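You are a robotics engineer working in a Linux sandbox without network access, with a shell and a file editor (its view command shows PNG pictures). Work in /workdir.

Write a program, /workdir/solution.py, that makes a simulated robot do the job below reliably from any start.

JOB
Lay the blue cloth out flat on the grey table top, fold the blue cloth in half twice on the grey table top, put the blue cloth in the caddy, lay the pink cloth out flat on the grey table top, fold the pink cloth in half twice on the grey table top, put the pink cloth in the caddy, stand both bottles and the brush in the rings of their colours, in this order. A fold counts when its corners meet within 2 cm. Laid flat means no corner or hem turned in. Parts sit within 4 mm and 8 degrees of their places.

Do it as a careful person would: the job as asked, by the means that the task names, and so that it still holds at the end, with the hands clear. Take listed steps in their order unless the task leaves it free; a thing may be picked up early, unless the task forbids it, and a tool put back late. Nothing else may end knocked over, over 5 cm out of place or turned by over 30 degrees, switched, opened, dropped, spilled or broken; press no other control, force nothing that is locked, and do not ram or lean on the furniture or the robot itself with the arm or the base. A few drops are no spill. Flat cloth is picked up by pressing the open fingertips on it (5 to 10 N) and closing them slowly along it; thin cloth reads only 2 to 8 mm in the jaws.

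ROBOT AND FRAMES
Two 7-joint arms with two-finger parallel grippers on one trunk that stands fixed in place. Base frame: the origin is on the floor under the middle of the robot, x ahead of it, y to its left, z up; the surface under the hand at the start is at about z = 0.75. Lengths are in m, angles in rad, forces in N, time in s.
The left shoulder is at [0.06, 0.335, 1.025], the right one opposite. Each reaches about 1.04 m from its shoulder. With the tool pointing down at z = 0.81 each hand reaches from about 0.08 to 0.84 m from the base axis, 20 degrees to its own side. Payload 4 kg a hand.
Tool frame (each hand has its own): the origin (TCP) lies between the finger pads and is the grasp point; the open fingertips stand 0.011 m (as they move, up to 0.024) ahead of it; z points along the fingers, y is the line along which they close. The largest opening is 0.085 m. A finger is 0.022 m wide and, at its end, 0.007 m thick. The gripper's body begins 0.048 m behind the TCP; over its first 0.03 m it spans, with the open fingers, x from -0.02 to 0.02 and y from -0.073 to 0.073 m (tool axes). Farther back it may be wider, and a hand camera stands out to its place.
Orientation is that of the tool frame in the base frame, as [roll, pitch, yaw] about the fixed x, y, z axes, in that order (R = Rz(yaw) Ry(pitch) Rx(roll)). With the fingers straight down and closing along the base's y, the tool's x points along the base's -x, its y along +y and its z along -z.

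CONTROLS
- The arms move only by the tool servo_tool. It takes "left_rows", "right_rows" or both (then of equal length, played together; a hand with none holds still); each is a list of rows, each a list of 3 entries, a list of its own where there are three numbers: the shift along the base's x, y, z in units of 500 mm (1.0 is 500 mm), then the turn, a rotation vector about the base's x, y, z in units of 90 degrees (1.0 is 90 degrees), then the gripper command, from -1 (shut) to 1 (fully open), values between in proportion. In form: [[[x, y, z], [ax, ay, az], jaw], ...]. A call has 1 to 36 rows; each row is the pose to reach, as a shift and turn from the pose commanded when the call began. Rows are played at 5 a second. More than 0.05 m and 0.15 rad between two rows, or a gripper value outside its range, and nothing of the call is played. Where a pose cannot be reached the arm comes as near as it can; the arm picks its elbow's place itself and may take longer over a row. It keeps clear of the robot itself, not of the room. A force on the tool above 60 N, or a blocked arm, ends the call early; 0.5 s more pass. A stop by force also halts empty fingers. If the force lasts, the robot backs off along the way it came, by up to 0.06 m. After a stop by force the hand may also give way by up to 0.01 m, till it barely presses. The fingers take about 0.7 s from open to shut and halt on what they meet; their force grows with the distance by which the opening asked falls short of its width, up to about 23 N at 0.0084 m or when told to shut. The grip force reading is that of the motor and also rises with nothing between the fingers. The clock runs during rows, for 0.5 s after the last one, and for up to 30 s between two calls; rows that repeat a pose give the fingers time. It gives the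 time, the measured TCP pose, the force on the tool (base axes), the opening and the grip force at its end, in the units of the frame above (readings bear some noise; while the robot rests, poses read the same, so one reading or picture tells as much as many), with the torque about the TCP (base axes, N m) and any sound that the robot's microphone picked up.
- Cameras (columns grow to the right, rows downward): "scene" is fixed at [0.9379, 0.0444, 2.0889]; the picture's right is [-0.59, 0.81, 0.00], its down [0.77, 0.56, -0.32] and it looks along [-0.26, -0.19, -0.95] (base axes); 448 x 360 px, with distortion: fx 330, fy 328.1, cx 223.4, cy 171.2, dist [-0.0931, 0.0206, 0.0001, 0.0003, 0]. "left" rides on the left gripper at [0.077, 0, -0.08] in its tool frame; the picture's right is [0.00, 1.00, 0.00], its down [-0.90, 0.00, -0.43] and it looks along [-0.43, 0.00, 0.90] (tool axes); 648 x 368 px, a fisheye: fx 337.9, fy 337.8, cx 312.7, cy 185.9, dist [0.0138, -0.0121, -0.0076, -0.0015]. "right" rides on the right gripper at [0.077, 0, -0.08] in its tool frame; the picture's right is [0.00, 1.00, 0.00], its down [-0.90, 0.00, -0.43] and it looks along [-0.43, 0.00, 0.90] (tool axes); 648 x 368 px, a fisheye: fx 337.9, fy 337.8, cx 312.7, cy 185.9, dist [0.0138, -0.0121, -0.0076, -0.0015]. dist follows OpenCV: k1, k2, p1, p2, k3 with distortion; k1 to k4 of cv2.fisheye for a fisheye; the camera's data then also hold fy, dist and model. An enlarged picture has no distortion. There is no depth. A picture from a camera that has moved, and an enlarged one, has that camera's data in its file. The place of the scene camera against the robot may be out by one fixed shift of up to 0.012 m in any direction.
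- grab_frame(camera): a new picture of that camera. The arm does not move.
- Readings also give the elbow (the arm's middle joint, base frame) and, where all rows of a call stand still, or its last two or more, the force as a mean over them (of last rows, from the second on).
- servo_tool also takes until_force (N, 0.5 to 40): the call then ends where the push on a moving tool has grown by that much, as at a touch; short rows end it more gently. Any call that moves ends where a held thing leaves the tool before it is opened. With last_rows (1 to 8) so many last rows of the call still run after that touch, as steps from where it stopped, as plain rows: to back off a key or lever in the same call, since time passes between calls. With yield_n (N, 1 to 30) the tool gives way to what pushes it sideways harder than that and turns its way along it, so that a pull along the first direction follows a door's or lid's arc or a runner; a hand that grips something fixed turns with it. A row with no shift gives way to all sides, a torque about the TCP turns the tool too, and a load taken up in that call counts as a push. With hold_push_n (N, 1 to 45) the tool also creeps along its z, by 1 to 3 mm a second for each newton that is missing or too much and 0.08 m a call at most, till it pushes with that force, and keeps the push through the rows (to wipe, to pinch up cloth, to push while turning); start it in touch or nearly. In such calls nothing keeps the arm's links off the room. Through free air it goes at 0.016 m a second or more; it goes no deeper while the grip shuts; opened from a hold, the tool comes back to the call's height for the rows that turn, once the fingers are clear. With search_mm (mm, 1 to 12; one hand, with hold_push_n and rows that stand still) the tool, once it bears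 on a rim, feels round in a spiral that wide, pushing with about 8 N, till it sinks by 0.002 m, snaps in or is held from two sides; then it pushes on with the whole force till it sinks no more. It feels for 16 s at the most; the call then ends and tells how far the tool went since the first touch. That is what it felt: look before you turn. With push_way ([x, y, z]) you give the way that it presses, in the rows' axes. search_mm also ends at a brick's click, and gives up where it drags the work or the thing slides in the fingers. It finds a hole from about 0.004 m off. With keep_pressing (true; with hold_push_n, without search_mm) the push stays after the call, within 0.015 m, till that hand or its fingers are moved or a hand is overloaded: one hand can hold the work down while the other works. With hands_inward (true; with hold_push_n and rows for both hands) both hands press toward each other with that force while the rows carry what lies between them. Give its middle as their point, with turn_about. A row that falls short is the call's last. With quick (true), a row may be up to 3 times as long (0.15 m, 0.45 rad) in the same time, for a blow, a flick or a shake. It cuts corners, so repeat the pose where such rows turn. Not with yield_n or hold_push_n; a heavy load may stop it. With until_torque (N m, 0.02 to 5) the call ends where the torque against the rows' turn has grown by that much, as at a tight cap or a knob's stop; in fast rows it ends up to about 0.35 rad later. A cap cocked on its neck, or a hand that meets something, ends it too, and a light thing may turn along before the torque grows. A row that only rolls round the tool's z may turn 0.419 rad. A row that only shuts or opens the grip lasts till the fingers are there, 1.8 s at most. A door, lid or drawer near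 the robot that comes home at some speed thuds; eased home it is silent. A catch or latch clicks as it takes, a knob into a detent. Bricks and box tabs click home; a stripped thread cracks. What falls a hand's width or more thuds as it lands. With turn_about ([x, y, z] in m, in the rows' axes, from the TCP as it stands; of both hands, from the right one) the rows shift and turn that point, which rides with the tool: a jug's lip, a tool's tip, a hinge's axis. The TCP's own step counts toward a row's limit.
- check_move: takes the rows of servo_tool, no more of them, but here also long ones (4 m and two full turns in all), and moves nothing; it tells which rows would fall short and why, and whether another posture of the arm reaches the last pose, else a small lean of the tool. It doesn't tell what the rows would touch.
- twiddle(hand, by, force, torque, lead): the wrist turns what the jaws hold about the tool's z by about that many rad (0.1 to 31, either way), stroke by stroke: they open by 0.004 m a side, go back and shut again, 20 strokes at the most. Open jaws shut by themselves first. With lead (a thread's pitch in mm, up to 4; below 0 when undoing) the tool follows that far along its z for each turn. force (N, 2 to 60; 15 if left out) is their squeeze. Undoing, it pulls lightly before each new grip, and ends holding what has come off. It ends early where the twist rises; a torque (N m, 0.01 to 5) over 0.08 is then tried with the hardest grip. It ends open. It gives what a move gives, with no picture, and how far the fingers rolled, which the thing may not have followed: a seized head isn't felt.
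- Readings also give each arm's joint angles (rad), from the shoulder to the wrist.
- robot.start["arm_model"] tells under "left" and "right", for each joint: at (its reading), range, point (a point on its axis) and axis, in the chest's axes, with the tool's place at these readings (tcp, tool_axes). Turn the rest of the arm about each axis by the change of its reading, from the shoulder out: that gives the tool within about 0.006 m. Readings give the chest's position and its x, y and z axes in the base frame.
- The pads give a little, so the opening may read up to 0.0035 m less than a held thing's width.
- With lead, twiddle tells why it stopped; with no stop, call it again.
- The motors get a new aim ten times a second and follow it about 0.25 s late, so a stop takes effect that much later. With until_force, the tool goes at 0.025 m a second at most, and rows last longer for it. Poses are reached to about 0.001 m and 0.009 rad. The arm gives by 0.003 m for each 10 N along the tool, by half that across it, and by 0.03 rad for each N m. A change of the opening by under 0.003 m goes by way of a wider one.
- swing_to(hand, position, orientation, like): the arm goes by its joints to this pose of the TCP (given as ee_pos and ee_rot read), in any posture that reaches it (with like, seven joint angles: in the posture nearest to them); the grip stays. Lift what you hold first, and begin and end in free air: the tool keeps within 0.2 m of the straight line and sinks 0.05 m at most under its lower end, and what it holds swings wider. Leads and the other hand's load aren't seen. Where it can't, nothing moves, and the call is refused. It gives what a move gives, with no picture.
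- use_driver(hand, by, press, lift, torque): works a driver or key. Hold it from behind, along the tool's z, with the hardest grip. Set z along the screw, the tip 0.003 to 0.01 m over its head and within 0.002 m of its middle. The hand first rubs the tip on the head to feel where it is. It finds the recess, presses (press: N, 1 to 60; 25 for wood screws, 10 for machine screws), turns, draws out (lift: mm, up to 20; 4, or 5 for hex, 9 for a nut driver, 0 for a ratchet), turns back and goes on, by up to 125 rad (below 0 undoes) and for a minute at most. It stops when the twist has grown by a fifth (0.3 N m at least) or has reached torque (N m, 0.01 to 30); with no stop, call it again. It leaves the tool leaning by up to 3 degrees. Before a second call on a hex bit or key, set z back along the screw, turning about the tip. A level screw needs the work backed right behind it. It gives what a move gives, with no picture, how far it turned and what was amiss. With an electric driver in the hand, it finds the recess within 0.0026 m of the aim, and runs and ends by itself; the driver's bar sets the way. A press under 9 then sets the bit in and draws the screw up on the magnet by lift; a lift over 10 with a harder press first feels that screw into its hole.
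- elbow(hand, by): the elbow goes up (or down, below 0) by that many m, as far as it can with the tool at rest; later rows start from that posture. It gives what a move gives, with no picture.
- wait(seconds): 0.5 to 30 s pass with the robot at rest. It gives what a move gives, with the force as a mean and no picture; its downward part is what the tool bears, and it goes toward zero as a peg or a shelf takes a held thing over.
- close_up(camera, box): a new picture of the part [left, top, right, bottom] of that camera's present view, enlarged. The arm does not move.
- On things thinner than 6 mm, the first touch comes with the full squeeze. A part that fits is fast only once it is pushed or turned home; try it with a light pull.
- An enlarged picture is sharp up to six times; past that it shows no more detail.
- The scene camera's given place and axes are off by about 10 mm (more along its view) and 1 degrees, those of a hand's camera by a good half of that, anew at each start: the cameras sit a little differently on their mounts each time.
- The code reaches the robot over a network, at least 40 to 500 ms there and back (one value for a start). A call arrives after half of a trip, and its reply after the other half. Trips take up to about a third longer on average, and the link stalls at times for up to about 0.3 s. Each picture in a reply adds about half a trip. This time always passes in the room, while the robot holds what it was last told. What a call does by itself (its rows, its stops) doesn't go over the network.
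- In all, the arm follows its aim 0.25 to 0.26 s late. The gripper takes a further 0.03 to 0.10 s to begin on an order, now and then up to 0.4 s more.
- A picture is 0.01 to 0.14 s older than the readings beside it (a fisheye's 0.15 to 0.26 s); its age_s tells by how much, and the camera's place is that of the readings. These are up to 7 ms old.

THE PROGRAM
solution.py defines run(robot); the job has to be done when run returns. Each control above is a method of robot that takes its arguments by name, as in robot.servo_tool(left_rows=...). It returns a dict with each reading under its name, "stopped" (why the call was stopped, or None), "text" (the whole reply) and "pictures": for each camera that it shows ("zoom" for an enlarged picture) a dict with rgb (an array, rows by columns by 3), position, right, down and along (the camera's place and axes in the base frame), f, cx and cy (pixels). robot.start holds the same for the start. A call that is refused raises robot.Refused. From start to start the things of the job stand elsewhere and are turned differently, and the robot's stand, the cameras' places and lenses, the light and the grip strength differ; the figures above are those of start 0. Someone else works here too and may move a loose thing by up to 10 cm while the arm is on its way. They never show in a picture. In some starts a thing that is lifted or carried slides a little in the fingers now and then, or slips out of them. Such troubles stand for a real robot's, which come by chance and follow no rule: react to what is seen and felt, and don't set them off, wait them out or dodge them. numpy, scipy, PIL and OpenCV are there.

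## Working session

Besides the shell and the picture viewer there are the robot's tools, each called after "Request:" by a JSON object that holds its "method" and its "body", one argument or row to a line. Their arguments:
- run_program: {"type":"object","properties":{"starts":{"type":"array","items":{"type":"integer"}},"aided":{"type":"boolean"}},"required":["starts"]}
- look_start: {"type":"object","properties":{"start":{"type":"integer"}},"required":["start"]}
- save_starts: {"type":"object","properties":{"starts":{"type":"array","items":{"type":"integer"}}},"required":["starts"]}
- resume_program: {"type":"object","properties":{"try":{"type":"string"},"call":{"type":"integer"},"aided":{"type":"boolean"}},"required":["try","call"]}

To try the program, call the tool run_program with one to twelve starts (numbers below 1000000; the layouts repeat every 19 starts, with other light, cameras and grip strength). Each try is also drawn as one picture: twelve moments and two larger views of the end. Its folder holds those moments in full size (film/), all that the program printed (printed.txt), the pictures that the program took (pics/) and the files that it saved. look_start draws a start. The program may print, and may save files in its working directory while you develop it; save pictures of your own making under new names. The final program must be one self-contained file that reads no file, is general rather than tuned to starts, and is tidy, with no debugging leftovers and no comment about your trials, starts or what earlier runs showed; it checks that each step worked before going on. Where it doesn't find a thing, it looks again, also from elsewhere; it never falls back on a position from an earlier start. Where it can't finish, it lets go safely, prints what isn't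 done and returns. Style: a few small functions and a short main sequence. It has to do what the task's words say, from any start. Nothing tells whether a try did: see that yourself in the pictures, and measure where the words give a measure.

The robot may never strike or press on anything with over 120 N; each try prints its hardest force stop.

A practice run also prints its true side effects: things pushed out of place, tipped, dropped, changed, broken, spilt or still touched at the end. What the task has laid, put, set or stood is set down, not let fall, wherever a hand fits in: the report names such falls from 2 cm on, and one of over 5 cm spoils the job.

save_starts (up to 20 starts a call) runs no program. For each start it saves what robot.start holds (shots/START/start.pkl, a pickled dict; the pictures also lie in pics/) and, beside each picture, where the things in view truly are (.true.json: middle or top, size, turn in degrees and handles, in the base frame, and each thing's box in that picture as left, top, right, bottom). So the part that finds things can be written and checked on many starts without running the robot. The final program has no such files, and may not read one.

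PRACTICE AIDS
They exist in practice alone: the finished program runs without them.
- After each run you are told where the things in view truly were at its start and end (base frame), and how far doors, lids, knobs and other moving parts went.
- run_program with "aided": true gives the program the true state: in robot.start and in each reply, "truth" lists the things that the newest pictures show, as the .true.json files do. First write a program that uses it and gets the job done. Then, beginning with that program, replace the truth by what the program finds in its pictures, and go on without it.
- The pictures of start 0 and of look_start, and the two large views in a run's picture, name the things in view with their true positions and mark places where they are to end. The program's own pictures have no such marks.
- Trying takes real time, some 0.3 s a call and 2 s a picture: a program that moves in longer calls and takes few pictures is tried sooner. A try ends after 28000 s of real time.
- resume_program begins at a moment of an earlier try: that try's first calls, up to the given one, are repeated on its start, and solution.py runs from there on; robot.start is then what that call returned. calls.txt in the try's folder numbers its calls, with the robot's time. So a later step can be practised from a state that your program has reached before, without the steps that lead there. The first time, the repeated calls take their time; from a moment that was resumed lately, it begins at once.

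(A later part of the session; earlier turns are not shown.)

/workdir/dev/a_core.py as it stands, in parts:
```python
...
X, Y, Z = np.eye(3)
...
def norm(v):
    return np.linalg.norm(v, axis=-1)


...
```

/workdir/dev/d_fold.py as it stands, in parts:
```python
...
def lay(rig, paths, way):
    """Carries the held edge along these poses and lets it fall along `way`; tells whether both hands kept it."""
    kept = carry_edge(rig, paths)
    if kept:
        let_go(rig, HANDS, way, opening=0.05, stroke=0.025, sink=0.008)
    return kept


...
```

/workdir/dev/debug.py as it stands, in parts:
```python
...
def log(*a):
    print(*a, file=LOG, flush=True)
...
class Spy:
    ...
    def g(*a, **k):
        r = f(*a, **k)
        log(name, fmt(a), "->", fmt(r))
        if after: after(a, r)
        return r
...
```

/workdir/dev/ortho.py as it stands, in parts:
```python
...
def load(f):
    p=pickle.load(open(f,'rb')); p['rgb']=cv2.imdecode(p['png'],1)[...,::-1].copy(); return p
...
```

```bash
cd /workdir && cat dev/land.py; cat dev/held.py; sed -n 255,300p dev/d_fold.py; grep -n -A28 "SEEN k053" runs/094_start81/log.txt | cut -c1-220
```

```text
import sys,re,glob,numpy as np
P=r'\[\[[^\[\]]*\], \[[^\[\]]*\], \[[^\[\]]*\], \[[^\[\]]*\]\]'
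R={}; f=lambda v:','.join('%.0f'%x for x in v).replace('-0','0'); O=[]
for n in sys.argv[1:]:
  for d in sorted(glob.glob(f'/workdir/runs/{n}*')):
    pk=None;tip={};seen={};v='0';tilt={};looks=0
    for l in open(d+'/log.txt'):
        w=l.split()
        if 'NOTE variant' in l: v=w[2]
        if len(w)>8 and w[3]=='carry_edge': tip[w[4]]=np.array(list(map(float,w[5:8])))*1000
        if len(w)>8 and w[3]=='gather' and float(w[11])>0: tilt[w[4]]=w[9]
        if l.startswith('CORNER'): seen[w[1]]=np.array(eval(l[l.index('['):]))*1000; looks+=1
        m=re.findall(P,l) if l.startswith(('SEEN','NOTE peek')) else None
        c=np.array(eval(m[-1]))*1000 if m else None
        if l.startswith('NOTE peek'): pk=c
        if l.startswith('SEEN'):
            if pk is not None and c is not None and seen and prev is not None:
                kind='F1' if float(w[6])>.4 else 'F2'; mv=pk[:,0]-prev[:,0]>70; s_=''
                for h in (('left','right') if kind=='F1' else ('right',)):
                    s=np.array([1,1 if h=='left' else -1,1]); mine=[i for i in range(4) if kind=='F2' or abs(pk[i,1]-tip[h][1])<100]
                    sp=max(np.linalg.norm(c[i]-c[j]) for i in mine for j in mine)
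                    s_+=f' |{sp:.0f}| t{tilt[h]}'; R.setdefault(kind+' v'+v+' spread',[]).append([sp,sp>16])
                    for i in mine:
                        if mv[i]: s_+=f' c{i} z{prev[i,2]-750:.0f} h{f((pk[i]-tip[h])*s)}>{f((c[i]-[*tip[h][:2],750])*s)}'; R.setdefault(kind+' v'+v,[]).append((c[i]-tip[h])*s)
                    for i in mine:
                        if not mv[i]: s_+=f' b{f(((c[i]-tip[h])*s)[:2])}'
                O.append(f'{kind} v{v} {d.split("start")[-1]}:{int(w[1][1:])} L{looks//2}{s_}')
            pk=None;tip={};prev=c;seen={};looks=0
print('\n'.join(sorted(O)))
for k in sorted(R): print(k,np.mean(R[k],0)[:2].round(1),np.std(R[k],0)[:2].round(1),end='; ')
# per F1 hand: corner relative to fingertip at first and last look, L's, landing
import sys,re,glob,pickle,numpy as np
P=r'\[\[[^\[\]]*\], \[[^\[\]]*\], \[[^\[\]]*\], \[[^\[\]]*\]\]'
f=lambda v:','.join('%.0f'%x for x in v).replace('-0','0'); R=[]
for n in sys.argv[1:]:
  for d in sorted(glob.glob(f'/workdir/runs/{n}*')):
    half=[];v='0';pend=None
    for l in open(d+'/log.txt'):
        w=l.split()
        if 'NOTE variant' in l: v=w[2]
        if l.startswith('BEGIN'): front=float(w[-1])*1000
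        if len(w)==4 and w[1]=='pic': k=int(w[2]); 
        if len(w)==4 and w[1]=='pic' and w[3] in('left','right'): globals()['K'+w[3]]=k
        if l.startswith('HALF'): half.append((w[1],w[2],w[3],globals()['K'+w[1]]))
        if l.startswith('WIDTHS'): wd=eval(l[7:])
        if l.startswith('SEEN'):
            m=re.findall(P,l)
            if not m: continue
            c=np.array(eval(m[-1]))*1000
            if pend:
                for r,i,j,sg in pend: r.append(f((c[i]-c[j])*[1,sg,1]))
                pend=None
            if half and float(w[6])>.4:
                mv=c[:,0]-prev[:,0]>100; pend=[]
                for h,sg in (('left',1),('right',-1)):
                    mine=(c[:,1]-c[:,1].mean())*sg>0
                    if (mine&mv).sum()!=1 or (mine&~mv).sum()!=1: continue
                    i,j=np.flatnonzero(mine&mv)[0],np.flatnonzero(mine&~mv)[0]; H=[x for x in half if x[0]==h]; rel=[]
                    for x in (H[0],H[-1]):
                        p=pickle.load(open(d+'/k%03d.pkl'%x[3],'rb')); t=[t for t in p['truth'] if t['name']==w[4]+' cloth']
                        rel.append(f((np.array(t[0]['own_corners'][i])-p['tip'])*[1000,1000*sg,1000]) if t else '?')
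                    R.append([int(H[0][1]),f'{d.split("start")[-1]}:{w[1][1:]}{h[0]} v{v}','j%.0f'%(front-prev[i,0]),'w%.1f'%(1000*wd[min(len(wd)-1,sg<0)]),' '.join(x[1]+'/'+x[2] for x in H),'|',*rel,'|',f((c[i]-c[j])*[1,sg,1])]); pend.append((R[-1],i,j,sg))
            prev=c;half=[]
for r in sorted(R): print(*r[1:])
ARC = ((0.16, 0.05), (0.5, 0.075), (0.8, 0.052), (0.97, 0.028), (1, 0.016))  # share of the way, and rise, of a folding hand


def side_below(rig, hand, colour, corner, way):
    """Both ends of the cloth's side below a folding hand: the far corner, expected at `corner`, and the fold."""
    def end(expected, outward):
        near = points[norm(points - expected) < 0.026]
        out = near @ (outward + SIDE[hand] * across(way))
        return near[out > out.max() - 0.001].mean(axis=0) if len(near) else expected

    pic = rig.picture(hand)
    KEPT[-1].update(tag="held", colour=colour, tip=rig.measured(hand)[0]); dump()  # dbg
    rim = np.argwhere(cv2.morphologyEx(cv2.medianBlur(colour_mask(pic, colour), 3), cv2.MORPH_GRADIENT, np.ones((2, 2))))
    points = on_plane(pic, rim[:, ::-1], 0.003) if len(rim) else rim
    corner = end(corner, way)
    log("CORNER", hand, corner.tolist())
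    return corner, end(corner - (CLOTH / 2 + 0.005) * way, -way)


def fold(rig, colour, box, front, first):
    """Lays the near side, which juts over the table's edge, on the far one; tells whether the hands kept it.

    Where the lower half turns out short, the fingers hold more of the upper one, and stop earlier."""
    if not take_edge(rig, edge_grips(box[NEAR]), ahead(box[NEAR]), FLAP, front):
        return False
    fall, aside, least = (0.018, 0.004, 0.1245) if first else (0.024, -0.001, 0.118)
    far, way, ends = box[FAR], ahead(box[FAR]), lay_poses(spanning(box[FAR], box[NEAR]), fall + 0.028)
    paths = {h: [changed(rig.pose[h] + share * (ends[h] - rig.pose[h]), rise=rise) for share, rise in ARC] for h in HANDS}
    for _ in range(4):
        if not carry_edge(rig, paths):
            return False
        rig.wait(0.5)
        before, (far, bend) = far, np.stack([side_below(rig, h, colour, corner, way) for h, corner in zip(HANDS, far)], axis=1)
        ends = lay_poses(spanning(far, box[NEAR]) + aside * across(way), fall)
        for h, lower_half, dragged in zip(HANDS, (far - bend) @ way, (far - before) @ way):
            spare = (ends[h] - rig.pose[h])[:2] @ way - max(0, 2 * (lower_half - least) - max(0, dragged) / 2)
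            log("HALF", h, "%.0f %.0f %.0f" % (1000 * lower_half, 1000 * (ends[h] - rig.pose[h])[:2] @ way, 1000 * spare))
            ends[h] = changed(ends[h], -max(0, spare) * way)
        if max(norm((ends[h] - rig.pose[h])[:3]) for h in HANDS) < 0.005:
            return lay(rig, {h: [ends[h]] for h in HANDS}, way)
        paths = {h: [changed(ends[h], -0.005 * way, 0.012), ends[h]] for h in HANDS}
    return lay(rig, paths, way)


def take_pack(rig, colour, box, front):
    """Slides both halves of the first fold over the table's edge and takes them together; tells whether it holds them."""
595:SEEN k053 #348 t=844 blue cover 1.00 [[261, 260, 258, 259], [1, 0, 1, 4], 8] [[0.292, -0.08, 0.761], [0.555, -0.081, 0.753], [0.557, 0.184, 0.751], [0.291, 0.178, 0.75]] 0.97 0.764
596-NOTE jut -1 -1 hid 1
597-   #349 t=850 w1691 travel left 0.296 0.162 0.778 270 10 1 0.034 miss 1 w 0.0343 F [0.8, -0.5, -0.6] q 0.9 0.4 0.1 2.5 0.5 0.2 -2.8 elb 0.20  
598-   #349 t=850 w1691 travel right 0.298 -0.065 0.774 -270 23 2 0.032 miss 3 w 0.0322 F [-0.2, -0.4, -0.3] q 1.6 0.6 0.6 2.4 -0.4 0.0 -2.3 elb -0.09  
599-   #350 t=852 w1693 gather left 0.296 0.162 0.749 270 10 1 0.034 miss 3 w 0.0343 F [-0.7, 0.4, 4.2] q 1.0 0.5 0.3 2.5 0.5 0.0 -2.8 elb 0.16  
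600-   #350 t=852 w1693 gather right 0.298 -0.065 0.745 -270 23 2 0.032 miss 3 w 0.0325 F [0.9, 0.0, 1.8] q 1.5 0.7 0.5 2.4 -0.4 -0.1 -2.3 elb -0.06  
601-   #351 t=856 w1704 gather left 0.313 0.162 0.751 270 0 1 0.000 miss 1 w 0.0015 F [-2.6, 0.0, 8.4] q 0.4 0.6 -0.2 2.3 0.4 0.3 -2.6 elb 0.24  
602-   #351 t=856 w1704 gather right 0.313 -0.065 0.751 -270 -0 2 0.000 miss 2 w 0.0017 F [-2.3, -0.3, 7.9] q 0.9 0.6 0.2 2.1 -0.3 0.4 -2.0 elb -0.15  
603-   #352 t=858 w1708 gather left 0.325 0.162 0.771 270 0 1 0.000 miss 2 w 0.0015 F [0.5, 0.4, -0.2] q 0.4 0.5 -0.3 2.3 0.4 0.4 -2.5 elb 0.26  
604-   #352 t=858 w1708 gather right 0.325 -0.065 0.771 -270 -0 2 0.000 miss 4 w 0.0017 F [-0.5, 0.7, 0.1] q 0.9 0.6 0.2 2.1 -0.3 0.5 -2.0 elb -0.16  
605-gather (, {left: ([0.2957, 0.1621, 0.748, 270.0762, 10.0027, 1.0133, 0.0345], [0.2957, 0.1621, 0.748, 270.0762, 10.0027, 1.0133, 0.0345], [0.2968, 0.1621, 0.7482, 270.0762, 10.0027, 1.0133, 0.0323], [0.2979, 0.1621, 
606-WIDTHS [0.0015, 0.0017]
607-   #353 t=861 w1715 carry_edge left 0.504 0.164 0.786 271 0 -2 0.000 miss 2 w 0.0015 F [-0.5, 0.3, 0.1] q 0.1 0.7 -0.4 1.7 0.3 0.7 -2.2 elb 0.31  
608-   #353 t=861 w1715 carry_edge right 0.507 -0.064 0.786 -269 -0 2 0.000 miss 2 w 0.0017 F [-0.1, 0.1, 0.2] q 0.7 0.7 0.2 1.6 -0.3 0.8 -1.9 elb -0.16  
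609-   #355 pic 54 left
610-CORNER left [0.5571740494272628, 0.18161255905513815]
611-   #356 pic 55 right
612-CORNER right [0.5547919625699826, -0.08193771820348755]
613-HALF left 143 35 1
614-HALF right 141 30 -2
615-   #357 t=866 w1727 carry_edge left 0.538 0.168 0.770 269 -0 -2 0.000 miss 1 w 0.0015 F [0.0, -0.4, 0.1] q 0.1 0.8 -0.4 1.6 0.3 0.8 -2.1 elb 0.31  
616-   #357 t=866 w1727 carry_edge right 0.537 -0.060 0.770 -271 0 2 0.000 miss 2 w 0.0017 F [-0.1, 0.2, 0.3] q 0.6 0.8 0.2 1.5 -0.3 0.9 -1.9 elb -0.15  
617-   #359 pic 56 left
618-CORNER left [0.5603212233763134, 0.18259495529931882]
619-   #360 pic 57 right
620-CORNER right [0.5555905599774148, -0.08214340140610936]
621-HALF left 138 4 -22
622-HALF right 132 1 -14
623-   #361 t=868 w1734 carry_edge left 0.542 0.168 0.770 269 -0 -2 0.000 miss 1 w 0.0015 F [0.4, -0.2, -0.4] q 0.1 0.8 -0.4 1.6 0.3 0.8 -2.1 elb 0.31  
```

```bash
cd /workdir && python3 dev/held.py 094 | awk '{print substr($1,length($1)), $0}' | sort -s -k1,1 | cut -c3- | sed 's/ v0//'
```

```text
92:030l j4 w1.9 121/21 121/21 120/21 122/21 | -1,16,9 -1,16,10 | -35,-3,8 -35,-3,8
82:048l j9 w1.9 123/30 125/31 | 0,14,21 0,14,21 | -1,2,0 -2,1,1
83:061l j6 w2.0 126/22 132/20 121/9 | -1,19,1 0,18,1 | -16,8,16 -9,9,13
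83:092l j3 w2.0 126/24 131/22 127/16 | -1,19,-1 -1,19,0 | -13,5,3 -12,5,-2
77:112l j3 w2.2 130/28 130/16 129/12 129/12 | 1,15,9 1,16,10 | -2,3,1 -3,3,0
78:080l j9 w1.6 130/26 129/14 126/4 | 0,13,-5 -1,12,-5 | -6,-2,-3 -7,-1,-2
83:113l j6 w1.2 130/25 130/14 129/2 128/1 | -1,16,5 -2,15,6 | -5,2,2 -4,3,0
85:036l j11 w1.5 130/28 132/18 128/9 127/8 | 0,2,13 0,2,12 | -3,-8,3 -4,-7,1
92:050l j5 w1.5 130/24 131/15 128/3 | 0,15,9 0,14,8 | -1,0,1 -2,0,2
76:081l j8 w1.7 131/25 133/12 130/1 | -1,13,10 -1,14,10 | -6,1,-2 -12,2,-12
84:142l j5 w2.2 131/30 132/20 130/14 129/13 | 0,18,9 1,18,9 | -2,1,8 -2,2,7
77:043l j-0 w1.7 133/27 130/9 129/1 129/1 | 0,13,8 0,13,9 | -4,2,0 -4,2,-1
77:079l j4 w1.5 133/31 132/14 128/1 128/0 | 1,12,0 0,12,0 | -4,5,0 -5,5,-1
83:031l j8 w1.7 133/34 138/22 125/8 126/9 | 0,1,24 0,1,23 | -1,2,0 0,10,0
76:037l j8 w1.5 134/32 136/16 133/0 134/-0 | 0,10,9 0,11,9 | 3,-4,-1 3,-4,0
84:033l j5 w2.1 135/33 132/15 130/1 | 0,17,9 1,17,9 | 9,2,-3 10,3,-2
82:075l j8 w1.6 137/27 129/16 | -6,-2,-12 -7,-2,-11 | -21,-12,19 -12,4,12
78:042l j11 w2.1 138/29 129/8 127/4 | -1,9,-10 -1,8,-9 | -12,-4,12 -4,3,9
87:072l j-0 w1.8 138/34 133/10 131/-0 | 0,11,8 1,12,8 | -5,-2,0 -5,-2,0
80:065l j1 w1.7 139/29 131/0 131/0 | 1,15,10 1,15,11 | -2,5,1 -2,4,1
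85:068l j9 w1.8 140/30 141/6 138/3 | 0,12,10 0,11,10 | -9,3,8 -10,4,6
87:042l j1 w1.6 140/30 132/1 | 0,13,8 0,12,9 | -6,2,4 -6,3,3
81:083l j10 w1.3 141/29 138/2 | 0,14,12 0,14,12 | -7,3,2 -7,3,2
84:109l j7 w1.9 141/32 142/11 142/9 141/6 | 0,18,9 2,18,9 | -13,9,1 -12,9,1
78:114l j3 w1.7 143/28 141/13 136/8 134/4 | 0,16,10 2,15,10 | -12,10,2 -12,10,1
80:032l j9 w1.7 143/31 140/6 135/3 | 0,15,12 0,14,12 | -8,4,2 -8,3,2
81:058l j9 w1.5 143/35 138/4 | -1,12,13 0,12,13 | -10,3,1 -10,3,1
76:117l j4 w1.8 144/35 144/11 139/8 138/6 | 0,12,12 1,12,13 | -9,2,4 -9,2,4
79:028l j6 w2.0 144/29 134/0 | 0,17,7 0,17,7 | -8,5,0 -8,5,0
92:080l j4 w1.5 144/32 135/3 | 0,18,12 1,19,11 | -10,1,7 -10,1,6
79:061l j7 w2.2 145/30 137/7 137/5 137/6 | 0,16,11 0,17,11 | -9,3,9 -8,4,8
84:060l j-1 w1.3 145/35 140/4 | -1,18,11 0,18,12 | -9,7,-1 -10,7,0
84:033r j5 w2.1 113/13 119/13 118/13 | -1,9,-1 -1,9,-2 | -3,-9,15 -3,-9,15
83:061r j5 w2.0 120/19 119/18 119/18 | 0,2,-1 0,1,0 | 12,-14,11 13,-14,11
82:048r j10 w2.2 123/26 123/27 | 0,13,13 0,13,13 | -1,-9,5 -1,-9,5
84:109r j10 w1.3 127/27 129/19 128/9 127/2 | 0,14,11 -2,14,11 | 4,-6,12 4,-6,1
76:117r j4 w1.6 129/30 129/23 128/13 125/8 | 0,18,9 -2,18,9 | -2,0,1 -2,0,1
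85:036r j6 w1.8 129/27 128/18 128/11 128/3 | 0,16,13 -1,16,13 | 2,-1,1 1,-1,2
77:079r j9 w1.6 130/30 132/19 130/12 128/8 | 0,8,15 0,7,15 | 2,-7,0 3,-7,0
92:030r j8 w8.7 131/31 132/20 131/13 131/12 | -4,13,12 -3,14,12 | -46,8,5 -46,8,5
76:037r j7 w8.2 132/32 129/20 128/11 128/5 | -3,21,18 -2,20,19 | 5,0,7 5,1,4
78:080r j2 w2.0 132/21 134/6 132/0 | 0,14,11 0,14,11 | -5,5,-11 -9,3,-9
78:114r j5 w1.6 132/25 130/8 127/1 129/1 | 0,16,7 -1,15,7 | 4,-1,0 2,-3,0
83:031r j5 w1.7 132/25 132/11 135/1 129/2 | 1,11,9 0,11,9 | 10,-2,-1 13,-4,-1
92:050r j9 w7.7 132/29 132/16 127/6 | -3,9,19 -3,9,19 | -6,-2,12 -1,-1,7
77:043r j8 w2.3 133/29 132/13 130/10 129/10 | 0,4,16 0,3,16 | -8,-10,1 -3,-6,1
77:112r j13 w1.8 133/29 134/13 134/4 135/3 | 0,8,15 0,8,14 | 6,-10,1 6,-9,0
84:142r j9 w1.4 133/31 131/16 131/3 131/1 | 0,11,11 -1,12,12 | 3,-11,-1 3,-11,-1
78:042r j1 w1.6 135/29 132/9 130/0 | 0,10,9 0,11,9 | -3,-8,6 -3,-8,6
83:092r j-0 w1.8 135/21 137/1 136/0 | 0,8,6 0,7,5 | -1,-12,3 -1,-12,2
76:081r j9 w1.7 137/25 128/1 131/0 | 0,20,9 1,20,9 | -5,2,0 -5,2,-1
80:032r j9 w1.4 137/32 132/10 129/1 | 0,19,8 -1,18,8 | 2,-2,0 2,-2,0
80:065r j9 w1.7 140/33 133/5 131/2 | -1,17,9 0,16,9 | -4,-3,0 -4,-3,1
87:042r j4 w1.8 140/31 129/2 | 0,16,12 -1,16,13 | -3,-2,1 -3,-2,1
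81:058r j8 w1.7 141/30 132/1 | 0,15,10 0,15,9 | 2,-5,2 3,-5,2
83:113r j4 w1.4 141/35 129/14 129/12 130/10 | 0,12,-2 1,12,-1 | -11,-9,15 -3,-4,12
92:080r j9 w1.4 141/27 131/0 | 0,14,9 0,14,10 | -2,-5,1 0,-5,1
87:072r j8 w1.6 142/30 130/2 129/0 | -1,21,11 -1,21,11 | -4,1,4 -4,1,4
82:075r j5 w1.8 143/33 137/1 | 0,11,9 0,11,9 | 1,-4,2 1,-4,1
85:068r j2 w1.6 144/32 132/0 134/0 | 0,17,10 -1,16,10 | 3,-2,-1 3,-1,0
79:028r j9 w1.7 145/30 130/1 | 0,6,10 0,7,10 | 0,-8,1 0,-7,0
79:061r j5 w2.1 145/32 130/1 131/2 131/2 | 1,17,9 0,17,8 | -1,0,1 -1,-1,1
84:060r j7 w2.2 145/30 117/0 | 1,15,9 0,16,9 | 2,-3,2 2,-3,1
81:083r j7 w1.4 146/33 134/-0 | 1,18,9 0,18,9 | -4,-3,-1 -3,-3,0
```

```bash
cd /workdir && python3 dev/held.py 092 093 | awk '{print substr($1,length($1)), $0}' | sort -s -k1,1 | cut -c3- | awk '{n=0; for(i=5;$i!="|";i++) last=$i; print $1,$2,$5,last,$(i+2),$NF}' | paste - - | column -t | cut -c1-150
```

```text
bash: column: command not found
```

```bash
cd /workdir && cat > dev/h2.py <<'E'
# per F1 hand: measured far corner error, true far corner ahead of the tip, landing ahead of the tip
import sys,re,glob,pickle,numpy as np
P=r'\[\[[^\[\]]*\], \[[^\[\]]*\], \[[^\[\]]*\], \[[^\[\]]*\]\]'
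f=lambda v:','.join('%.0f'%x for x in np.atleast_1d(v)).replace('-0','0'); R=[]
for n in sys.argv[1:]:
  for d in sorted(glob.glob(f'/workdir/runs/{n}*')):
    half=[];K={};C={};tip={};tilt={}
    for l in open(d+'/log.txt'):
        w=l.split()
        if len(w)==4 and w[1]=='pic': K[w[3]]=int(w[2])
        if l.startswith('CORNER'): C[w[1]]=np.array(eval(l[l.index('['):]))*1000
        if l.startswith('HALF'): half.append((w[1],w[2],w[3],K[w[1]],C[w[1]]))
        if len(w)>8 and w[3]=='carry_edge': tip[w[4]]=np.array(list(map(float,w[5:8])))*1000
        if len(w)>8 and w[3]=='gather' and float(w[11])>0: tilt[w[4]]=w[9]+'/'+w[10]
        if l.startswith('SEEN'):
            m=re.findall(P,l)
            if not m: continue
            c=np.array(eval(m[-1]))*1000
            if half and float(w[6])>.4:
                mv=c[:,0]-prev[:,0]>100
                for h,sg in (('left',1),('right',-1)):
                    mine=(c[:,1]-c[:,1].mean())*sg>0
                    if (mine&mv).sum()!=1 or (mine&~mv).sum()!=1: continue
                    i,j=np.flatnonzero(mine&mv)[0],np.flatnonzero(mine&~mv)[0]; H=[x for x in half if x[0]==h]; s=[]
                    for x in H:
                        p=pickle.load(open(d+'/k%03d.pkl'%x[3],'rb')); t=[t for t in p['truth'] if t['name']==w[4]+' cloth']
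                        if not t: continue
                        far=np.array(t[0]['own_corners'][j])*1000
                        s.append(f'{x[1]}/{x[2]}(e{f(x[4][0]-far[0])} m{f(far[0]-prev[j,0])} z{f(far[2]-750)})')
                    R.append([h,int(H[-1][1]),f'{d.split("start")[-1]}:{w[1][1:]}{h[0]}','t'+tilt[h],s[0],s[-1],'| end m'+f(c[j,0]-prev[j,0]),'fall',f(c[i,0]-tip[h][0]),'err',f(c[i,0]-c[j,0])])
            prev=c;half=[]
for r in sorted(R): print(*r[2:])
E
python3 dev/h2.py 094
```

```text
83:061l t10/15 126/22(e-1 m3 z2) 121/9(e-1 m8 z2) | end m13 fall 17 err -16
92:030l t18/-1 121/21(e5 m-2 z13) 122/21(e5 m-3 z13) | end m-3 fall -2 err -35
82:048l t20/-2 123/30(e0 m2 z8) 125/31(e0 m3 z8) | end m5 fall 49 err -1
78:080l t10/16 130/26(e3 m0 z18) 126/4(e0 m0 z18) | end m3 fall 15 err -6
83:031l t10/15 133/34(e-2 m8 z5) 126/9(e-3 m18 z5) | end m20 fall 28 err -1
78:042l t10/15 138/29(e-1 m3 z6) 127/4(e-2 m12 z6) | end m15 fall 11 err -12
83:092l t10/15 126/24(e-1 m-4 z3) 127/16(e-1 m3 z4) | end m5 fall 22 err -13
85:036l t20/-2 130/28(e-3 m0 z1) 127/8(e-3 m10 z1) | end m14 fall 27 err -3
77:079l t16/-2 133/31(e1 m-1 z11) 128/0(e-1 m1 z10) | end m2 fall 15 err -4
83:113l t10/16 130/25(e-3 m-3 z1) 128/1(e-2 m-4 z1) | end m-4 fall 12 err -5
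92:050l t18/-1 130/24(e1 m-2 z12) 128/3(e1 m0 z11) | end m2 fall 18 err -1
77:043l t16/-2 133/27(e0 m-2 z7) 129/1(e-1 m-1 z7) | end m-2 fall 13 err -4
77:112l t16/-2 130/28(e0 m0 z7) 129/12(e-2 m14 z7) | end m21 fall 31 err -2
82:075l t20/-2 137/27(e0 m-1 z1) 129/16(e0 m13 z1) | end m19 fall 17 err -21
84:142l t16/-2 131/30(e-2 m0 z2) 129/13(e-2 m17 z2) | end m21 fall 31 err -2
76:081l t20/-2 131/25(e5 m1 z16) 130/1(e4 m4 z16) | end m9 fall 12 err -6
84:033l t16/-2 135/33(e-3 m3 z3) 130/1(e-3 m3 z4) | end m3 fall 31 err 9
80:065l t16/-2 139/29(e-1 m-1 z1) 131/0(e0 m-1 z1) | end m0 fall 17 err -2
87:072l t17/-2 138/34(e1 m1 z6) 131/-0(e0 m1 z6) | end m1 fall 13 err -5
87:042l t15/-2 140/30(e-1 m0 z1) 132/1(e-1 m1 z1) | end m1 fall 13 err -6
76:037l t20/-2 134/32(e0 m-1 z3) 134/-0(e0 m-1 z3) | end m-1 fall 20 err 3
78:114l t10/14 143/28(e-1 m2 z4) 134/4(e-1 m28 z4) | end m34 fall 14 err -12
79:028l t15/-2 144/29(e-1 m-1 z1) 134/0(e-1 m0 z1) | end m0 fall 11 err -8
80:032l t17/-2 143/31(e-2 m1 z1) 135/3(e-2 m10 z1) | end m11 fall 13 err -8
92:080l t19/-2 144/32(e0 m2 z4) 135/3(e-1 m6 z4) | end m9 fall 13 err -10
79:061l t15/-2 145/30(e-1 m2 z1) 137/6(e-1 m21 z1) | end m26 fall 15 err -9
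76:117l t20/-2 144/35(e0 m3 z1) 138/6(e0 m30 z1) | end m36 fall 17 err -9
81:058l t10/1 143/35(e-1 m1 z1) 138/4(e-2 m5 z1) | end m9 fall 14 err -10
81:083l t10/1 141/29(e-1 m2 z1) 138/2(e-1 m5 z1) | end m6 fall 13 err -7
85:068l t20/-2 140/30(e-2 m0 z3) 138/3(e-2 m9 z3) | end m10 fall 12 err -9
84:060l t16/-2 145/35(e-2 m2 z2) 140/4(e-2 m6 z2) | end m7 fall 13 err -9
84:109l t17/-2 141/32(e-2 m0 z4) 141/6(e-3 m28 z4) | end m34 fall 16 err -13
84:060r t16/2 145/30(e0 m0 z1) 117/0(e0 m0 z1) | end m0 fall 20 err 2
84:033r t17/2 113/13(e0 m-18 z1) 118/13(e-1 m-17 z1) | end m-17 fall 27 err -3
83:061r t14/2 120/19(e0 m-9 z1) 119/18(e0 m-10 z1) | end m-10 fall 48 err 12
82:048r t28/2 123/26(e-1 m-2 z1) 123/27(e-1 m-2 z1) | end m-2 fall 45 err -1
76:117r t25/2 129/30(e-3 m-1 z1) 125/8(e-2 m-3 z1) | end m-3 fall 21 err -2
84:109r t16/2 127/27(e0 m-4 z6) 127/2(e1 m-10 z6) | end m-10 fall 19 err 4
92:050r t28/3 132/29(e0 m1 z1) 127/6(e-1 m7 z1) | end m11 fall 21 err -6
76:037r t25/2 132/32(e-2 m1 z1) 128/5(e-2 m2 z1) | end m2 fall 25 err 5
77:079r t16/2 130/30(e-1 m1 z1) 128/8(e-1 m13 z1) | end m15 fall 27 err 2
85:036r t25/2 129/27(e-1 m-2 z1) 128/3(e-1 m-2 z1) | end m-3 fall 19 err 2
77:043r t16/2 133/29(e-1 m2 z1) 129/10(e-1 m18 z1) | end m37 fall 34 err -8
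78:114r t14/2 132/25(e-1 m-1 z14) 129/1(e-1 m-2 z13) | end m-3 fall 20 err 4
80:032r t16/2 137/32(e-1 m0 z3) 129/1(e0 m-1 z4) | end m-1 fall 19 err 2
83:031r t13/2 132/25(e0 m-6 z2) 129/2(e1 m-3 z2) | end m-3 fall 27 err 10
87:042r t16/2 140/31(e-3 m0 z1) 129/2(e-2 m0 z1) | end m0 fall 17 err -3
87:072r t17/2 142/30(e-2 m1 z1) 129/0(e-1 m2 z1) | end m2 fall 14 err -4
78:042r t14/2 135/29(e0 m-3 z1) 130/0(e0 m-3 z1) | end m-3 fall 15 err -3
79:028r t28/2 145/30(e-2 m2 z1) 130/1(e-1 m2 z1) | end m2 fall 19 err 0
83:113r t14/2 141/35(e0 m6 z1) 130/10(e0 m23 z1) | end m29 fall 18 err -11
76:081r t25/2 137/25(e-1 m-3 z6) 131/0(e-1 m-2 z5) | end m-2 fall 14 err -5
79:061r t28/2 145/32(e1 m0 z9) 131/2(e1 m5 z8) | end m8 fall 19 err -1
80:065r t16/2 140/33(e0 m1 z3) 131/2(e0 m4 z3) | end m4 fall 13 err -4
84:142r t16/2 133/31(e1 m-1 z4) 131/1(e0 m0 z4) | end m0 fall 19 err 3
92:030r t28/3 131/31(e-1 m2 z1) 131/12(e-1 m19 z1) | end m26 fall -15 err -46
92:080r t28/2 141/27(e0 m0 z1) 131/0(e0 m0 z1) | end m0 fall 16 err -2
78:080r t13/2 132/21(e0 m1 z16) 132/0(e-1 m2 z16) | end m3 fall 15 err -5
81:058r t23/2 141/30(e0 m0 z3) 132/1(e0 m1 z3) | end m0 fall 19 err 2
81:083r t24/2 146/33(e1 m0 z8) 134/-0(e1 m0 z8) | end m0 fall 14 err -4
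85:068r t24/2 144/32(e0 m0 z4) 134/0(e0 m0 z4) | end m0 fall 21 err 3
77:112r t16/2 133/29(e2 m0 z7) 135/3(e1 m8 z7) | end m12 fall 26 err 6
83:092r t15/2 135/21(e0 m-9 z1) 136/0(e0 m-9 z1) | end m-9 fall 17 err -1
82:075r t28/2 143/33(e-1 m0 z4) 137/1(e0 m-1 z4) | end m-1 fall 19 err 1
```

```bash
cd /workdir && python3 dev/lay.py 092 093 094 > /tmp/lay.txt; cat > dev/opt.py <<'E'
import re,numpy as np,itertools,sys
F=[];S=[];ids=[]
L=open('/tmp/lay.txt').read().split('\n')
for a,b in zip(L,L[1:]):
    if b.strip().startswith('F2'):
        w=b.split(); g=lambda t:np.array([[0,0,0]]+[list(map(float,x.split(','))) for x in t])
        i=w.index('stowed'); F.append(g(w[1:4])); S.append(g(w[i+1:i+4])); ids.append(a.split()[0]+a.split()[1])
F=np.array(F);S=np.array(S); ok=np.abs(S).max((1,2))<30
print(len(F),ok.sum()); print('F2 mean',F.mean(0).round(1).tolist(),'sd',F.std(0).round(1).tolist()); print('St mean',S[ok].mean(0).round(1).tolist(),'sd',S[ok].std(0).round(1).tolist())
sp=lambda X:np.linalg.norm(X[:,:,None]-X[:,None],axis=3).max((1,2))
R=[]
for da,df,du,dv in itertools.product((0,-1,-2,-3,-4),(0,1,2,3),(-2,0,2),(-3,-2,-1,0,1)):
    d=np.array([[0,0,0],[da,-da+df,0],[-da+du,da+df+dv,0],[du,dv,0]])
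    a,b=sp(F+d),sp(S[ok]+d); c=lambda x:np.mean(1/(1+np.exp(-(x-20)/2)))
    R.append((round(c(a)+c(b),3),da,df,du,dv,round(c(a),3),round(c(b),3),a.mean().round(1),b.mean().round(1)))
R.sort(); [print(*r) for r in R[:12]]; print([r for r in R if r[1:5]==(0,0,0,0)])
E
python3 dev/opt.py; python3 dev/lay.py 094 > /tmp/lay.txt; python3 dev/opt.py
```

```text
50 48
F2 mean [[0.0, 0.0, 0.0], [2.8, -5.7, 0.5], [3.0, 1.1, 1.3], [-2.3, 1.6, 3.9]] sd [[0.0, 0.0, 0.0], [4.9, 4.3, 1.4], [5.0, 4.4, 1.8], [5.6, 5.1, 2.0]]
St mean [[0.0, 0.0, 0.0], [3.6, -5.6, 0.7], [4.6, -2.1, 2.2], [0.2, -3.1, 4.8]] sd [[0.0, 0.0, 0.0], [4.7, 7.1, 2.3], [5.0, 5.9, 3.2], [5.2, 7.0, 3.1]]
0.282 -1 3 0 -2 0.079 0.202 11.9 13.6
0.283 -1 3 0 -1 0.083 0.2 12.1 13.5
0.285 -1 3 0 -3 0.079 0.206 11.8 13.8
0.289 -1 3 0 0 0.089 0.2 12.4 13.4
0.29 0 3 0 -2 0.085 0.205 12.2 13.5
0.29 0 3 2 -2 0.082 0.208 12.1 13.5
0.291 -1 3 2 -2 0.084 0.207 12.1 13.8
0.291 0 3 0 -3 0.082 0.209 12.0 13.7
0.291 0 3 2 -3 0.078 0.213 11.9 13.7
0.292 -1 2 0 -2 0.08 0.211 12.1 13.7
0.292 -1 3 2 -1 0.087 0.205 12.3 13.7
0.294 -2 3 0 -1 0.089 0.205 12.2 13.9
[(np.float64(0.377), 0, 0, 0, 0, np.float64(0.138), np.float64(0.24), np.float64(13.8), np.float64(14.2))]
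25 24
F2 mean [[0.0, 0.0, 0.0], [1.6, -6.1, 0.6], [1.6, 1.4, 1.7], [-4.5, 2.4, 4.1]] sd [[0.0, 0.0, 0.0], [5.3, 4.5, 1.5], [4.4, 4.3, 2.0], [5.2, 4.4, 2.0]]
St mean [[0.0, 0.0, 0.0], [3.2, -6.8, 1.0], [3.4, -0.8, 3.0], [-1.8, -0.3, 5.7]] sd [[0.0, 0.0, 0.0], [6.1, 6.3, 2.1], [5.5, 2.0, 3.0], [4.6, 4.5, 2.5]]
0.177 -1 3 2 -3 0.065 0.113 11.7 12.7
0.181 0 3 2 -3 0.06 0.121 11.8 12.6
0.185 -1 3 2 -2 0.068 0.117 12.0 12.7
0.188 -1 2 2 -3 0.066 0.122 11.9 12.9
0.189 -1 3 0 -3 0.075 0.115 11.8 12.7
0.192 -2 3 0 -3 0.08 0.112 11.9 12.9
0.192 -2 3 2 -3 0.079 0.114 12.1 13.2
0.194 0 3 2 -2 0.068 0.127 12.1 12.6
0.195 -2 3 2 -2 0.08 0.115 12.2 13.1
0.196 0 2 2 -3 0.063 0.133 12.0 12.8
0.198 -1 2 2 -2 0.07 0.128 12.1 12.9
0.198 -1 3 0 -2 0.076 0.122 11.9 12.6
[(np.float64(0.387), 0, 0, 0, 0, np.float64(0.171), np.float64(0.217), np.float64(14.1), np.float64(14.2))]
```

```bash
cd /workdir && cat dev/k.py; cat dev/chk.py; python3 dev/k.py 094 4 420 0,0,1,1 81:70 81:95 83:44 84:121 85:80 87:88 84:72 92:30 2>&1 | tail -3
```

```text
import sys; sys.path.insert(0,'/workdir/dev')
from ortho import *
# k.py run cols px crop s:k ...
r,cols,n=sys.argv[1],int(sys.argv[2]),int(sys.argv[3]); L,T,R,B=map(float,sys.argv[4].split(',')); ims=[]
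for f in sys.argv[5:]:
    s,k=f.split(':'); p=load(f'/workdir/runs/{r}_start{s}/k{int(k):03d}.pkl')
    m=p['rgb'][...,::-1]; H,W=m.shape[:2]
    m=m[int(T*H):int(B*H),int(L*W):int(R*W)]; m=cv2.resize(m,(n,int(n*m.shape[0]/m.shape[1])) if not ims else ims[0].shape[1::-1],interpolation=cv2.INTER_AREA)
    m=cv2.convertScaleAbs(m,alpha=min(2,135/m.mean())); cv2.putText(m,f,(3,14),0,0.5,(0,255,0),1); ims.append(m)
ims+=[ims[0]*0]*(-len(ims)%cols)
cv2.imwrite('/workdir/pics/m.png',np.vstack([np.hstack(ims[i:i+cols]) for i in range(0,len(ims),cols)]))
import sys,re,glob,numpy as np
P=r'\[\[[^\[\]]*\], \[[^\[\]]*\], \[[^\[\]]*\], \[[^\[\]]*\]\]'
R={1:[],2:[],3:[]}
for n in sys.argv[1:]:
  for d in sorted(glob.glob(f'/workdir/runs/{n}*')):
    stroked=False
    for l in open(d+'/log.txt'):
        w=l.split()
        if l.startswith('NOTE stroke'): stroked=True
        if l.startswith('SEEN'):
            m=re.findall(P,l); c=np.array(eval(m[-1]))*1000 if m else None; sides=eval(re.search(r'\[\[.*?\]',l)[0][1:]); name=n+':'+d.split('start')[-1]+':'+w[1][1:]; ps=[]; st=stroked; stroked=False
        if re.match(r'NOTE p\d',l): ps.append([float(x) for x in w[2:]]); last=w[1]
        if l.startswith('NOTE q') and c is not None:
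            D=np.linalg.norm(c[:,None]-c[None],axis=2); H=np.linalg.norm((c[:,None]-c[None])[...,:2],axis=2); kind=1 if len(ps)==2 else 3 if last=='p3' else 2
            e=[min(max(M[0,1],M[2,3]),max(M[1,2],M[0,3])) if kind==1 else M.max() for M in (D,H)]
            if st or kind==3: R[kind].append((round(e[0]),round(e[1]),name,sides,np.max(ps,0).tolist(),float(w[2]),float(w[3])))
for k,r in R.items():
    print('kind',k,len(r))
    for x in sorted(r):
        if 16<=x[0]<30 or (x[0]<16 and max(*x[4],x[5],x[6])>=0.8): print(*x)
    g=np.array([x[3] for x in r if x[0]<14]); print(g.mean(0).round(1),g.std(0).round(1),g.min(0),g.max(0))
```

View /workdir/pics/m.png

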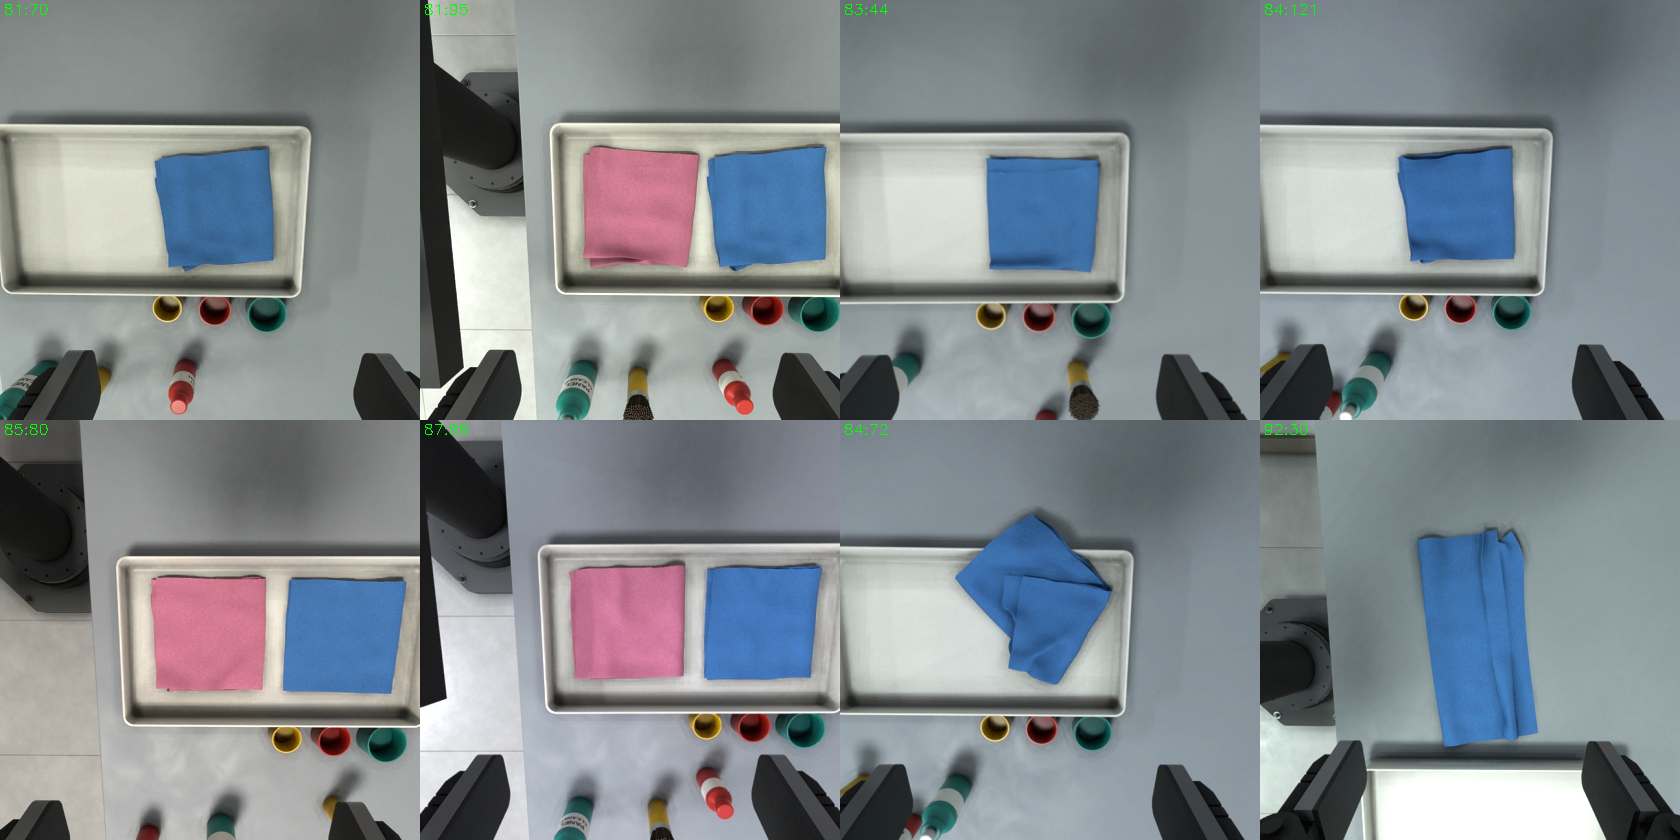

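```bash
cd /workdir && grep -n -B12 -A3 "#96 .*let_go right" runs/094_start92/log.txt | cut -c1-330 | grep -v "^[0-9]*-gather"; grep -A60 "SEEN k021" runs/094_start92/log.txt | grep -v "^gather\|CORNER\|pic" | cut -c1-200 | head -48
```

```text
139-   #92 t=200 w354 move right 0.414 -0.022 0.752 -270 -0 2 0.000 miss 3 w 0.0016 F [-0.5, 0.5, 7.4] q 1.1 0.8 0.6 1.8 -0.7 0.7 -1.6 elb -0.07  
140-   #92 t=200 w354 gather left 0.412 0.207 0.752 270 0 -2 0.000 miss 1 w 0.0015 F [-0.3, -1.1, 7.4] q 0.3 0.6 -0.0 2.1 -0.1 0.4 -1.8 elb 0.27  
141-   #92 t=200 w354 gather right 0.414 -0.022 0.752 -270 -0 2 0.000 miss 3 w 0.0016 F [-0.5, 0.5, 7.4] q 1.1 0.8 0.6 1.8 -0.7 0.7 -1.6 elb -0.07  
142-   #93 t=201 w358 gather left 0.424 0.207 0.772 270 0 -2 0.000 miss 4 w 0.0015 F [0.0, -1.2, -0.7] q 0.3 0.6 -0.0 2.1 -0.1 0.5 -1.8 elb 0.27  
143-   #93 t=201 w358 gather right 0.426 -0.022 0.772 -270 -0 2 0.000 miss 4 w 0.0016 F [-0.1, 0.7, -0.5] q 1.1 0.8 0.6 1.8 -0.7 0.8 -1.7 elb -0.07  
145-WIDTHS [0.0015, 0.0016]
146-   #95 t=211 w383 move left 0.669 0.243 0.770 270 0 -2 0.000 miss 2 w 0.0015 F [-0.5, -0.8, 0.6] q 0.1 1.0 0.0 1.2 -0.1 1.0 -1.6 elb 0.29  
147-   #95 t=211 w383 move right 0.669 0.014 0.770 -270 0 2 0.000 miss 2 w 0.0016 F [-0.4, 1.5, -0.1] q 0.7 1.2 0.6 0.6 -0.6 1.4 -1.9 elb -0.09  
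148-   #95 t=211 w383 carry_edge left 0.669 0.243 0.770 270 0 -2 0.000 miss 2 w 0.0015 F [-0.5, -0.8, 0.6] q 0.1 1.0 0.0 1.2 -0.1 1.0 -1.6 elb 0.29  
149-   #95 t=211 w383 carry_edge right 0.669 0.014 0.770 -270 0 2 0.000 miss 2 w 0.0016 F [-0.4, 1.5, -0.1] q 0.7 1.2 0.6 0.6 -0.6 1.4 -1.9 elb -0.09  
150-   #96 t=213 w387 let_go left 0.719 0.243 0.800 270 0 -2 0.050 miss 39 w 0.0502 F [-0.2, -0.1, 0.0] q 0.1 1.1 0.0 0.9 -0.1 1.2 -1.6 elb 0.29 NOTOK 
151:   #96 t=213 w387 let_go right 0.719 0.014 0.800 -270 0 2 0.050 miss 37 w 0.0502 F [0.1, -0.1, -0.2] q 0.5 1.4 0.7 0.0 -0.7 1.6 -2.0 elb -0.14 NOTOK 
152-     TEXT right hand out of reach, approached as far as the arm can: row 5 (row 5: joint 4 at its end (1 is at the shoulder); short by 0.007 m and 0.0 rad) | left joints allow a turn about the tool's z of: [5.061, -1.571] | right joints allow a turn about the tool's z of: [1.047, -5.061]
153-   #97 t=218 w390 travel right 0.560 0.081 1.050 -90 -0 15 0.085 miss 1 w 0.0852 F [0.0, -0.8, 0.0] q 0.3 1.0 -1.3 0.7 0.8 1.7 0.6 elb -0.25  
154-   #97 t=218 w390 travel left 0.520 0.359 1.010 250 0 0 0.085 miss 1 w 0.0851 F [-0.2, 0.7, 1.1] q -0.1 0.4 -0.0 1.4 0.0 1.3 -1.2 elb 0.35  
SEEN k021 #113 t=250 blue cover 1.01 [[256, 261, 260, 267], [3, 2, 6, 5], 7] [[0.396, 0.232, 0.761], [0.392, -0.032, 0.745], [0.656, -0.03, 0.751], [0.639, 0.229, 0.763]] 1.0 0.763
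NOTE jut 5 -4 hid 2
   #114 t=255 w434 travel left 0.392 0.216 0.775 272 18 -1 0.033 miss 1 w 0.0328 F [0.4, -0.2, 0.3] q 0.7 0.5 0.3 2.5 0.4 -0.1 -2.4 elb 0.21  
   #114 t=255 w434 travel right 0.402 -0.018 0.773 -268 28 3 0.031 miss 2 w 0.0309 F [-1.4, 0.6, -0.3] q 1.5 0.7 0.6 2.2 -0.7 0.0 -1.8 elb -0.06  
   #115 t=256 w436 gather left 0.392 0.216 0.746 272 18 -1 0.033 miss 2 w 0.0328 F [-0.3, 0.3, -0.2] q 0.7 0.6 0.4 2.5 0.4 -0.2 -2.4 elb 0.18  
   #115 t=256 w436 gather right 0.402 -0.018 0.744 -268 28 3 0.031 miss 2 w 0.0309 F [0.4, -0.4, 0.4] q 1.4 0.8 0.5 2.2 -0.7 -0.1 -1.8 elb -0.04  
   #116 t=262 w450 gather left 0.408 0.217 0.752 272 0 -2 0.000 miss 1 w 0.0019 F [-1.8, 0.6, 7.0] q 0.1 0.6 -0.3 2.1 0.4 0.4 -2.2 elb 0.32  
   #116 t=262 w450 gather right 0.416 -0.018 0.752 -268 -0 2 0.000 miss 3 w 0.0085 F [-1.2, 1.1, 7.3] q 1.0 0.8 0.5 1.8 -0.6 0.7 -1.7 elb -0.09  
   #117 t=263 w452 gather left 0.420 0.217 0.772 272 0 -2 0.000 miss 3 w 0.0019 F [0.5, 0.0, 0.3] q 0.0 0.6 -0.3 2.1 0.3 0.5 -2.2 elb 0.33  
   #117 t=263 w452 gather right 0.428 -0.017 0.772 -268 -0 2 0.000 miss 5 w 0.0087 F [0.4, 0.2, 0.1] q 1.0 0.8 0.5 1.7 -0.6 0.8 -1.7 elb -0.09  
WIDTHS [0.0019, 0.0087]
   #118 t=266 w459 carry_edge left 0.603 0.217 0.786 271 0 -2 0.000 miss 1 w 0.0019 F [0.0, 0.1, 0.8] q -0.0 0.9 -0.4 1.4 0.3 0.9 -2.0 elb 0.34  
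   #118 t=266 w459 carry_edge right 0.607 -0.018 0.786 -269 -0 2 0.000 miss 2 w 0.0087 F [-0.5, 0.3, 0.4] q 0.7 1.0 0.5 1.1 -0.5 1.1 -1.8 elb -0.10  
HALF left 121 21 21
HALF right 131 31 20
   #122 t=269 w469 carry_edge left 0.603 0.215 0.770 274 0 -2 0.000 miss 1 w 0.0019 F [0.4, -0.3, 0.1] q -0.0 0.9 -0.3 1.4 0.3 0.9 -2.0 elb 0.34  
   #122 t=269 w469 carry_edge right 0.619 -0.019 0.770 -266 -0 2 0.000 miss 3 w 0.0087 F [0.9, -0.3, 0.3] q 0.7 1.0 0.5 1.1 -0.5 1.1 -1.7 elb -0.10  
HALF left 121 21 21
HALF right 132 20 5
   #126 t=272 w478 carry_edge left 0.603 0.214 0.770 273 0 -2 0.000 miss 2 w 0.0019 F [-0.2, -0.4, -0.3] q 0.0 0.9 -0.3 1.4 0.3 0.9 -2.0 elb 0.34  
   #126 t=272 w478 carry_edge right 0.634 -0.020 0.770 -267 -0 2 0.000 miss 2 w 0.0087 F [0.1, 0.6, -0.3] q 0.7 1.1 0.5 1.0 -0.5 1.2 -1.7 elb -0.10  
HALF left 120 21 21
HALF right 131 13 5
   #130 t=275 w486 carry_edge left 0.603 0.211 0.770 276 0 -2 0.000 miss 2 w 0.0019 F [-0.4, 1.0, -0.4] q 0.0 0.9 -0.3 1.4 0.3 0.9 -2.1 elb 0.33  
   #130 t=275 w486 carry_edge right 0.643 -0.022 0.770 -264 -0 2 0.000 miss 1 w 0.0087 F [0.2, 0.6, 0.2] q 0.7 1.1 0.5 0.9 -0.5 1.2 -1.7 elb -0.10  
HALF left 122 21 21
HALF right 131 12 4
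   #134 t=278 w495 carry_edge left 0.603 0.209 0.770 277 0 -2 0.000 miss 1 w 0.0019 F [0.5, 0.5, 0.6] q 0.0 0.9 -0.3 1.4 0.3 0.9 -2.1 elb 0.33  
   #134 t=278 w495 carry_edge right 0.651 -0.023 0.770 -263 -0 2 0.000 miss 1 w 0.0087 F [-0.5, -0.1, -0.3] q 0.6 1.1 0.5 0.9 -0.5 1.2 -1.7 elb -0.11  
   #135 t=280 w499 let_go left 0.653 0.210 0.800 277 0 -2 0.050 miss 1 w 0.0502 F [-0.4, 0.2, -0.9] q 0.0 0.9 -0.3 1.2 0.3 1.1 -2.0 elb 0.33  
   #135 t=280 w499 let_go right 0.701 -0.022 0.800 -263 -0 2 0.050 miss 1 w 0.0502 F [0.3, -0.3, -0.3] q 0.5 1.2 0.5 0.5 -0.5 1.5 -1.7 elb -0.13  
   #136 t=284 w502 travel right 0.586 0.053 1.050 -90 -0 15 0.085 miss 2 w 0.0854 F [-0.8, -0.9, 1.2] q 0.2 1.0 -1.3 0.6 0.8 1.7 0.7 elb -0.26  
   #136 t=284 w502 travel left 0.520 0.359 1.010 250 0 0 0.085 miss 1 w 0.0852 F [-0.3, 0.8, 0.5] q -0.4 0.4 -0.5 1.4 0.2 1.4 -1.4 elb 0.40  
see_cloth (, blue, [0.5863, 0.1002]) -> arr
SEEN k030 #138 t=285 blue cover 0.51 [[129, 261, 128, 272], [3, 1, 6, 4], 8] [[0.601, 0.221, 0.771], [0.636, -0.04, 0.756], [0.682, -0.032, 0.751], [0.636, 0.224, 0.763]] 0.5 0.771
NOTE p2 0.7 2.2 1.6
NOTE p1 0.1 4.1 0.4
NOTE q 0.7 0.5
NOTE AGAIN
   #139 t=288 w505 travel right 0.520 -0.171 1.010 -150 0 0 0.085 miss 3 w 0.0854 F [0.4, 0.6, -0.2] q -0.1 0.5 -0.7 1.3 0.4 1.4 -0.1 elb -0.36  
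  SWING {'hand': 'right', 'position': [0.52, -0.17144890541336236, 1.034], 'orientation': [3.141592653589793, 4.440892098500626e-16, 0.5235987755982989], 'like': [0.3, 0.4, 0.1, 1.4, 0, 1.35, 0.174532
locate_cloth (, blue) -> [0.5694, 0.0778]
```

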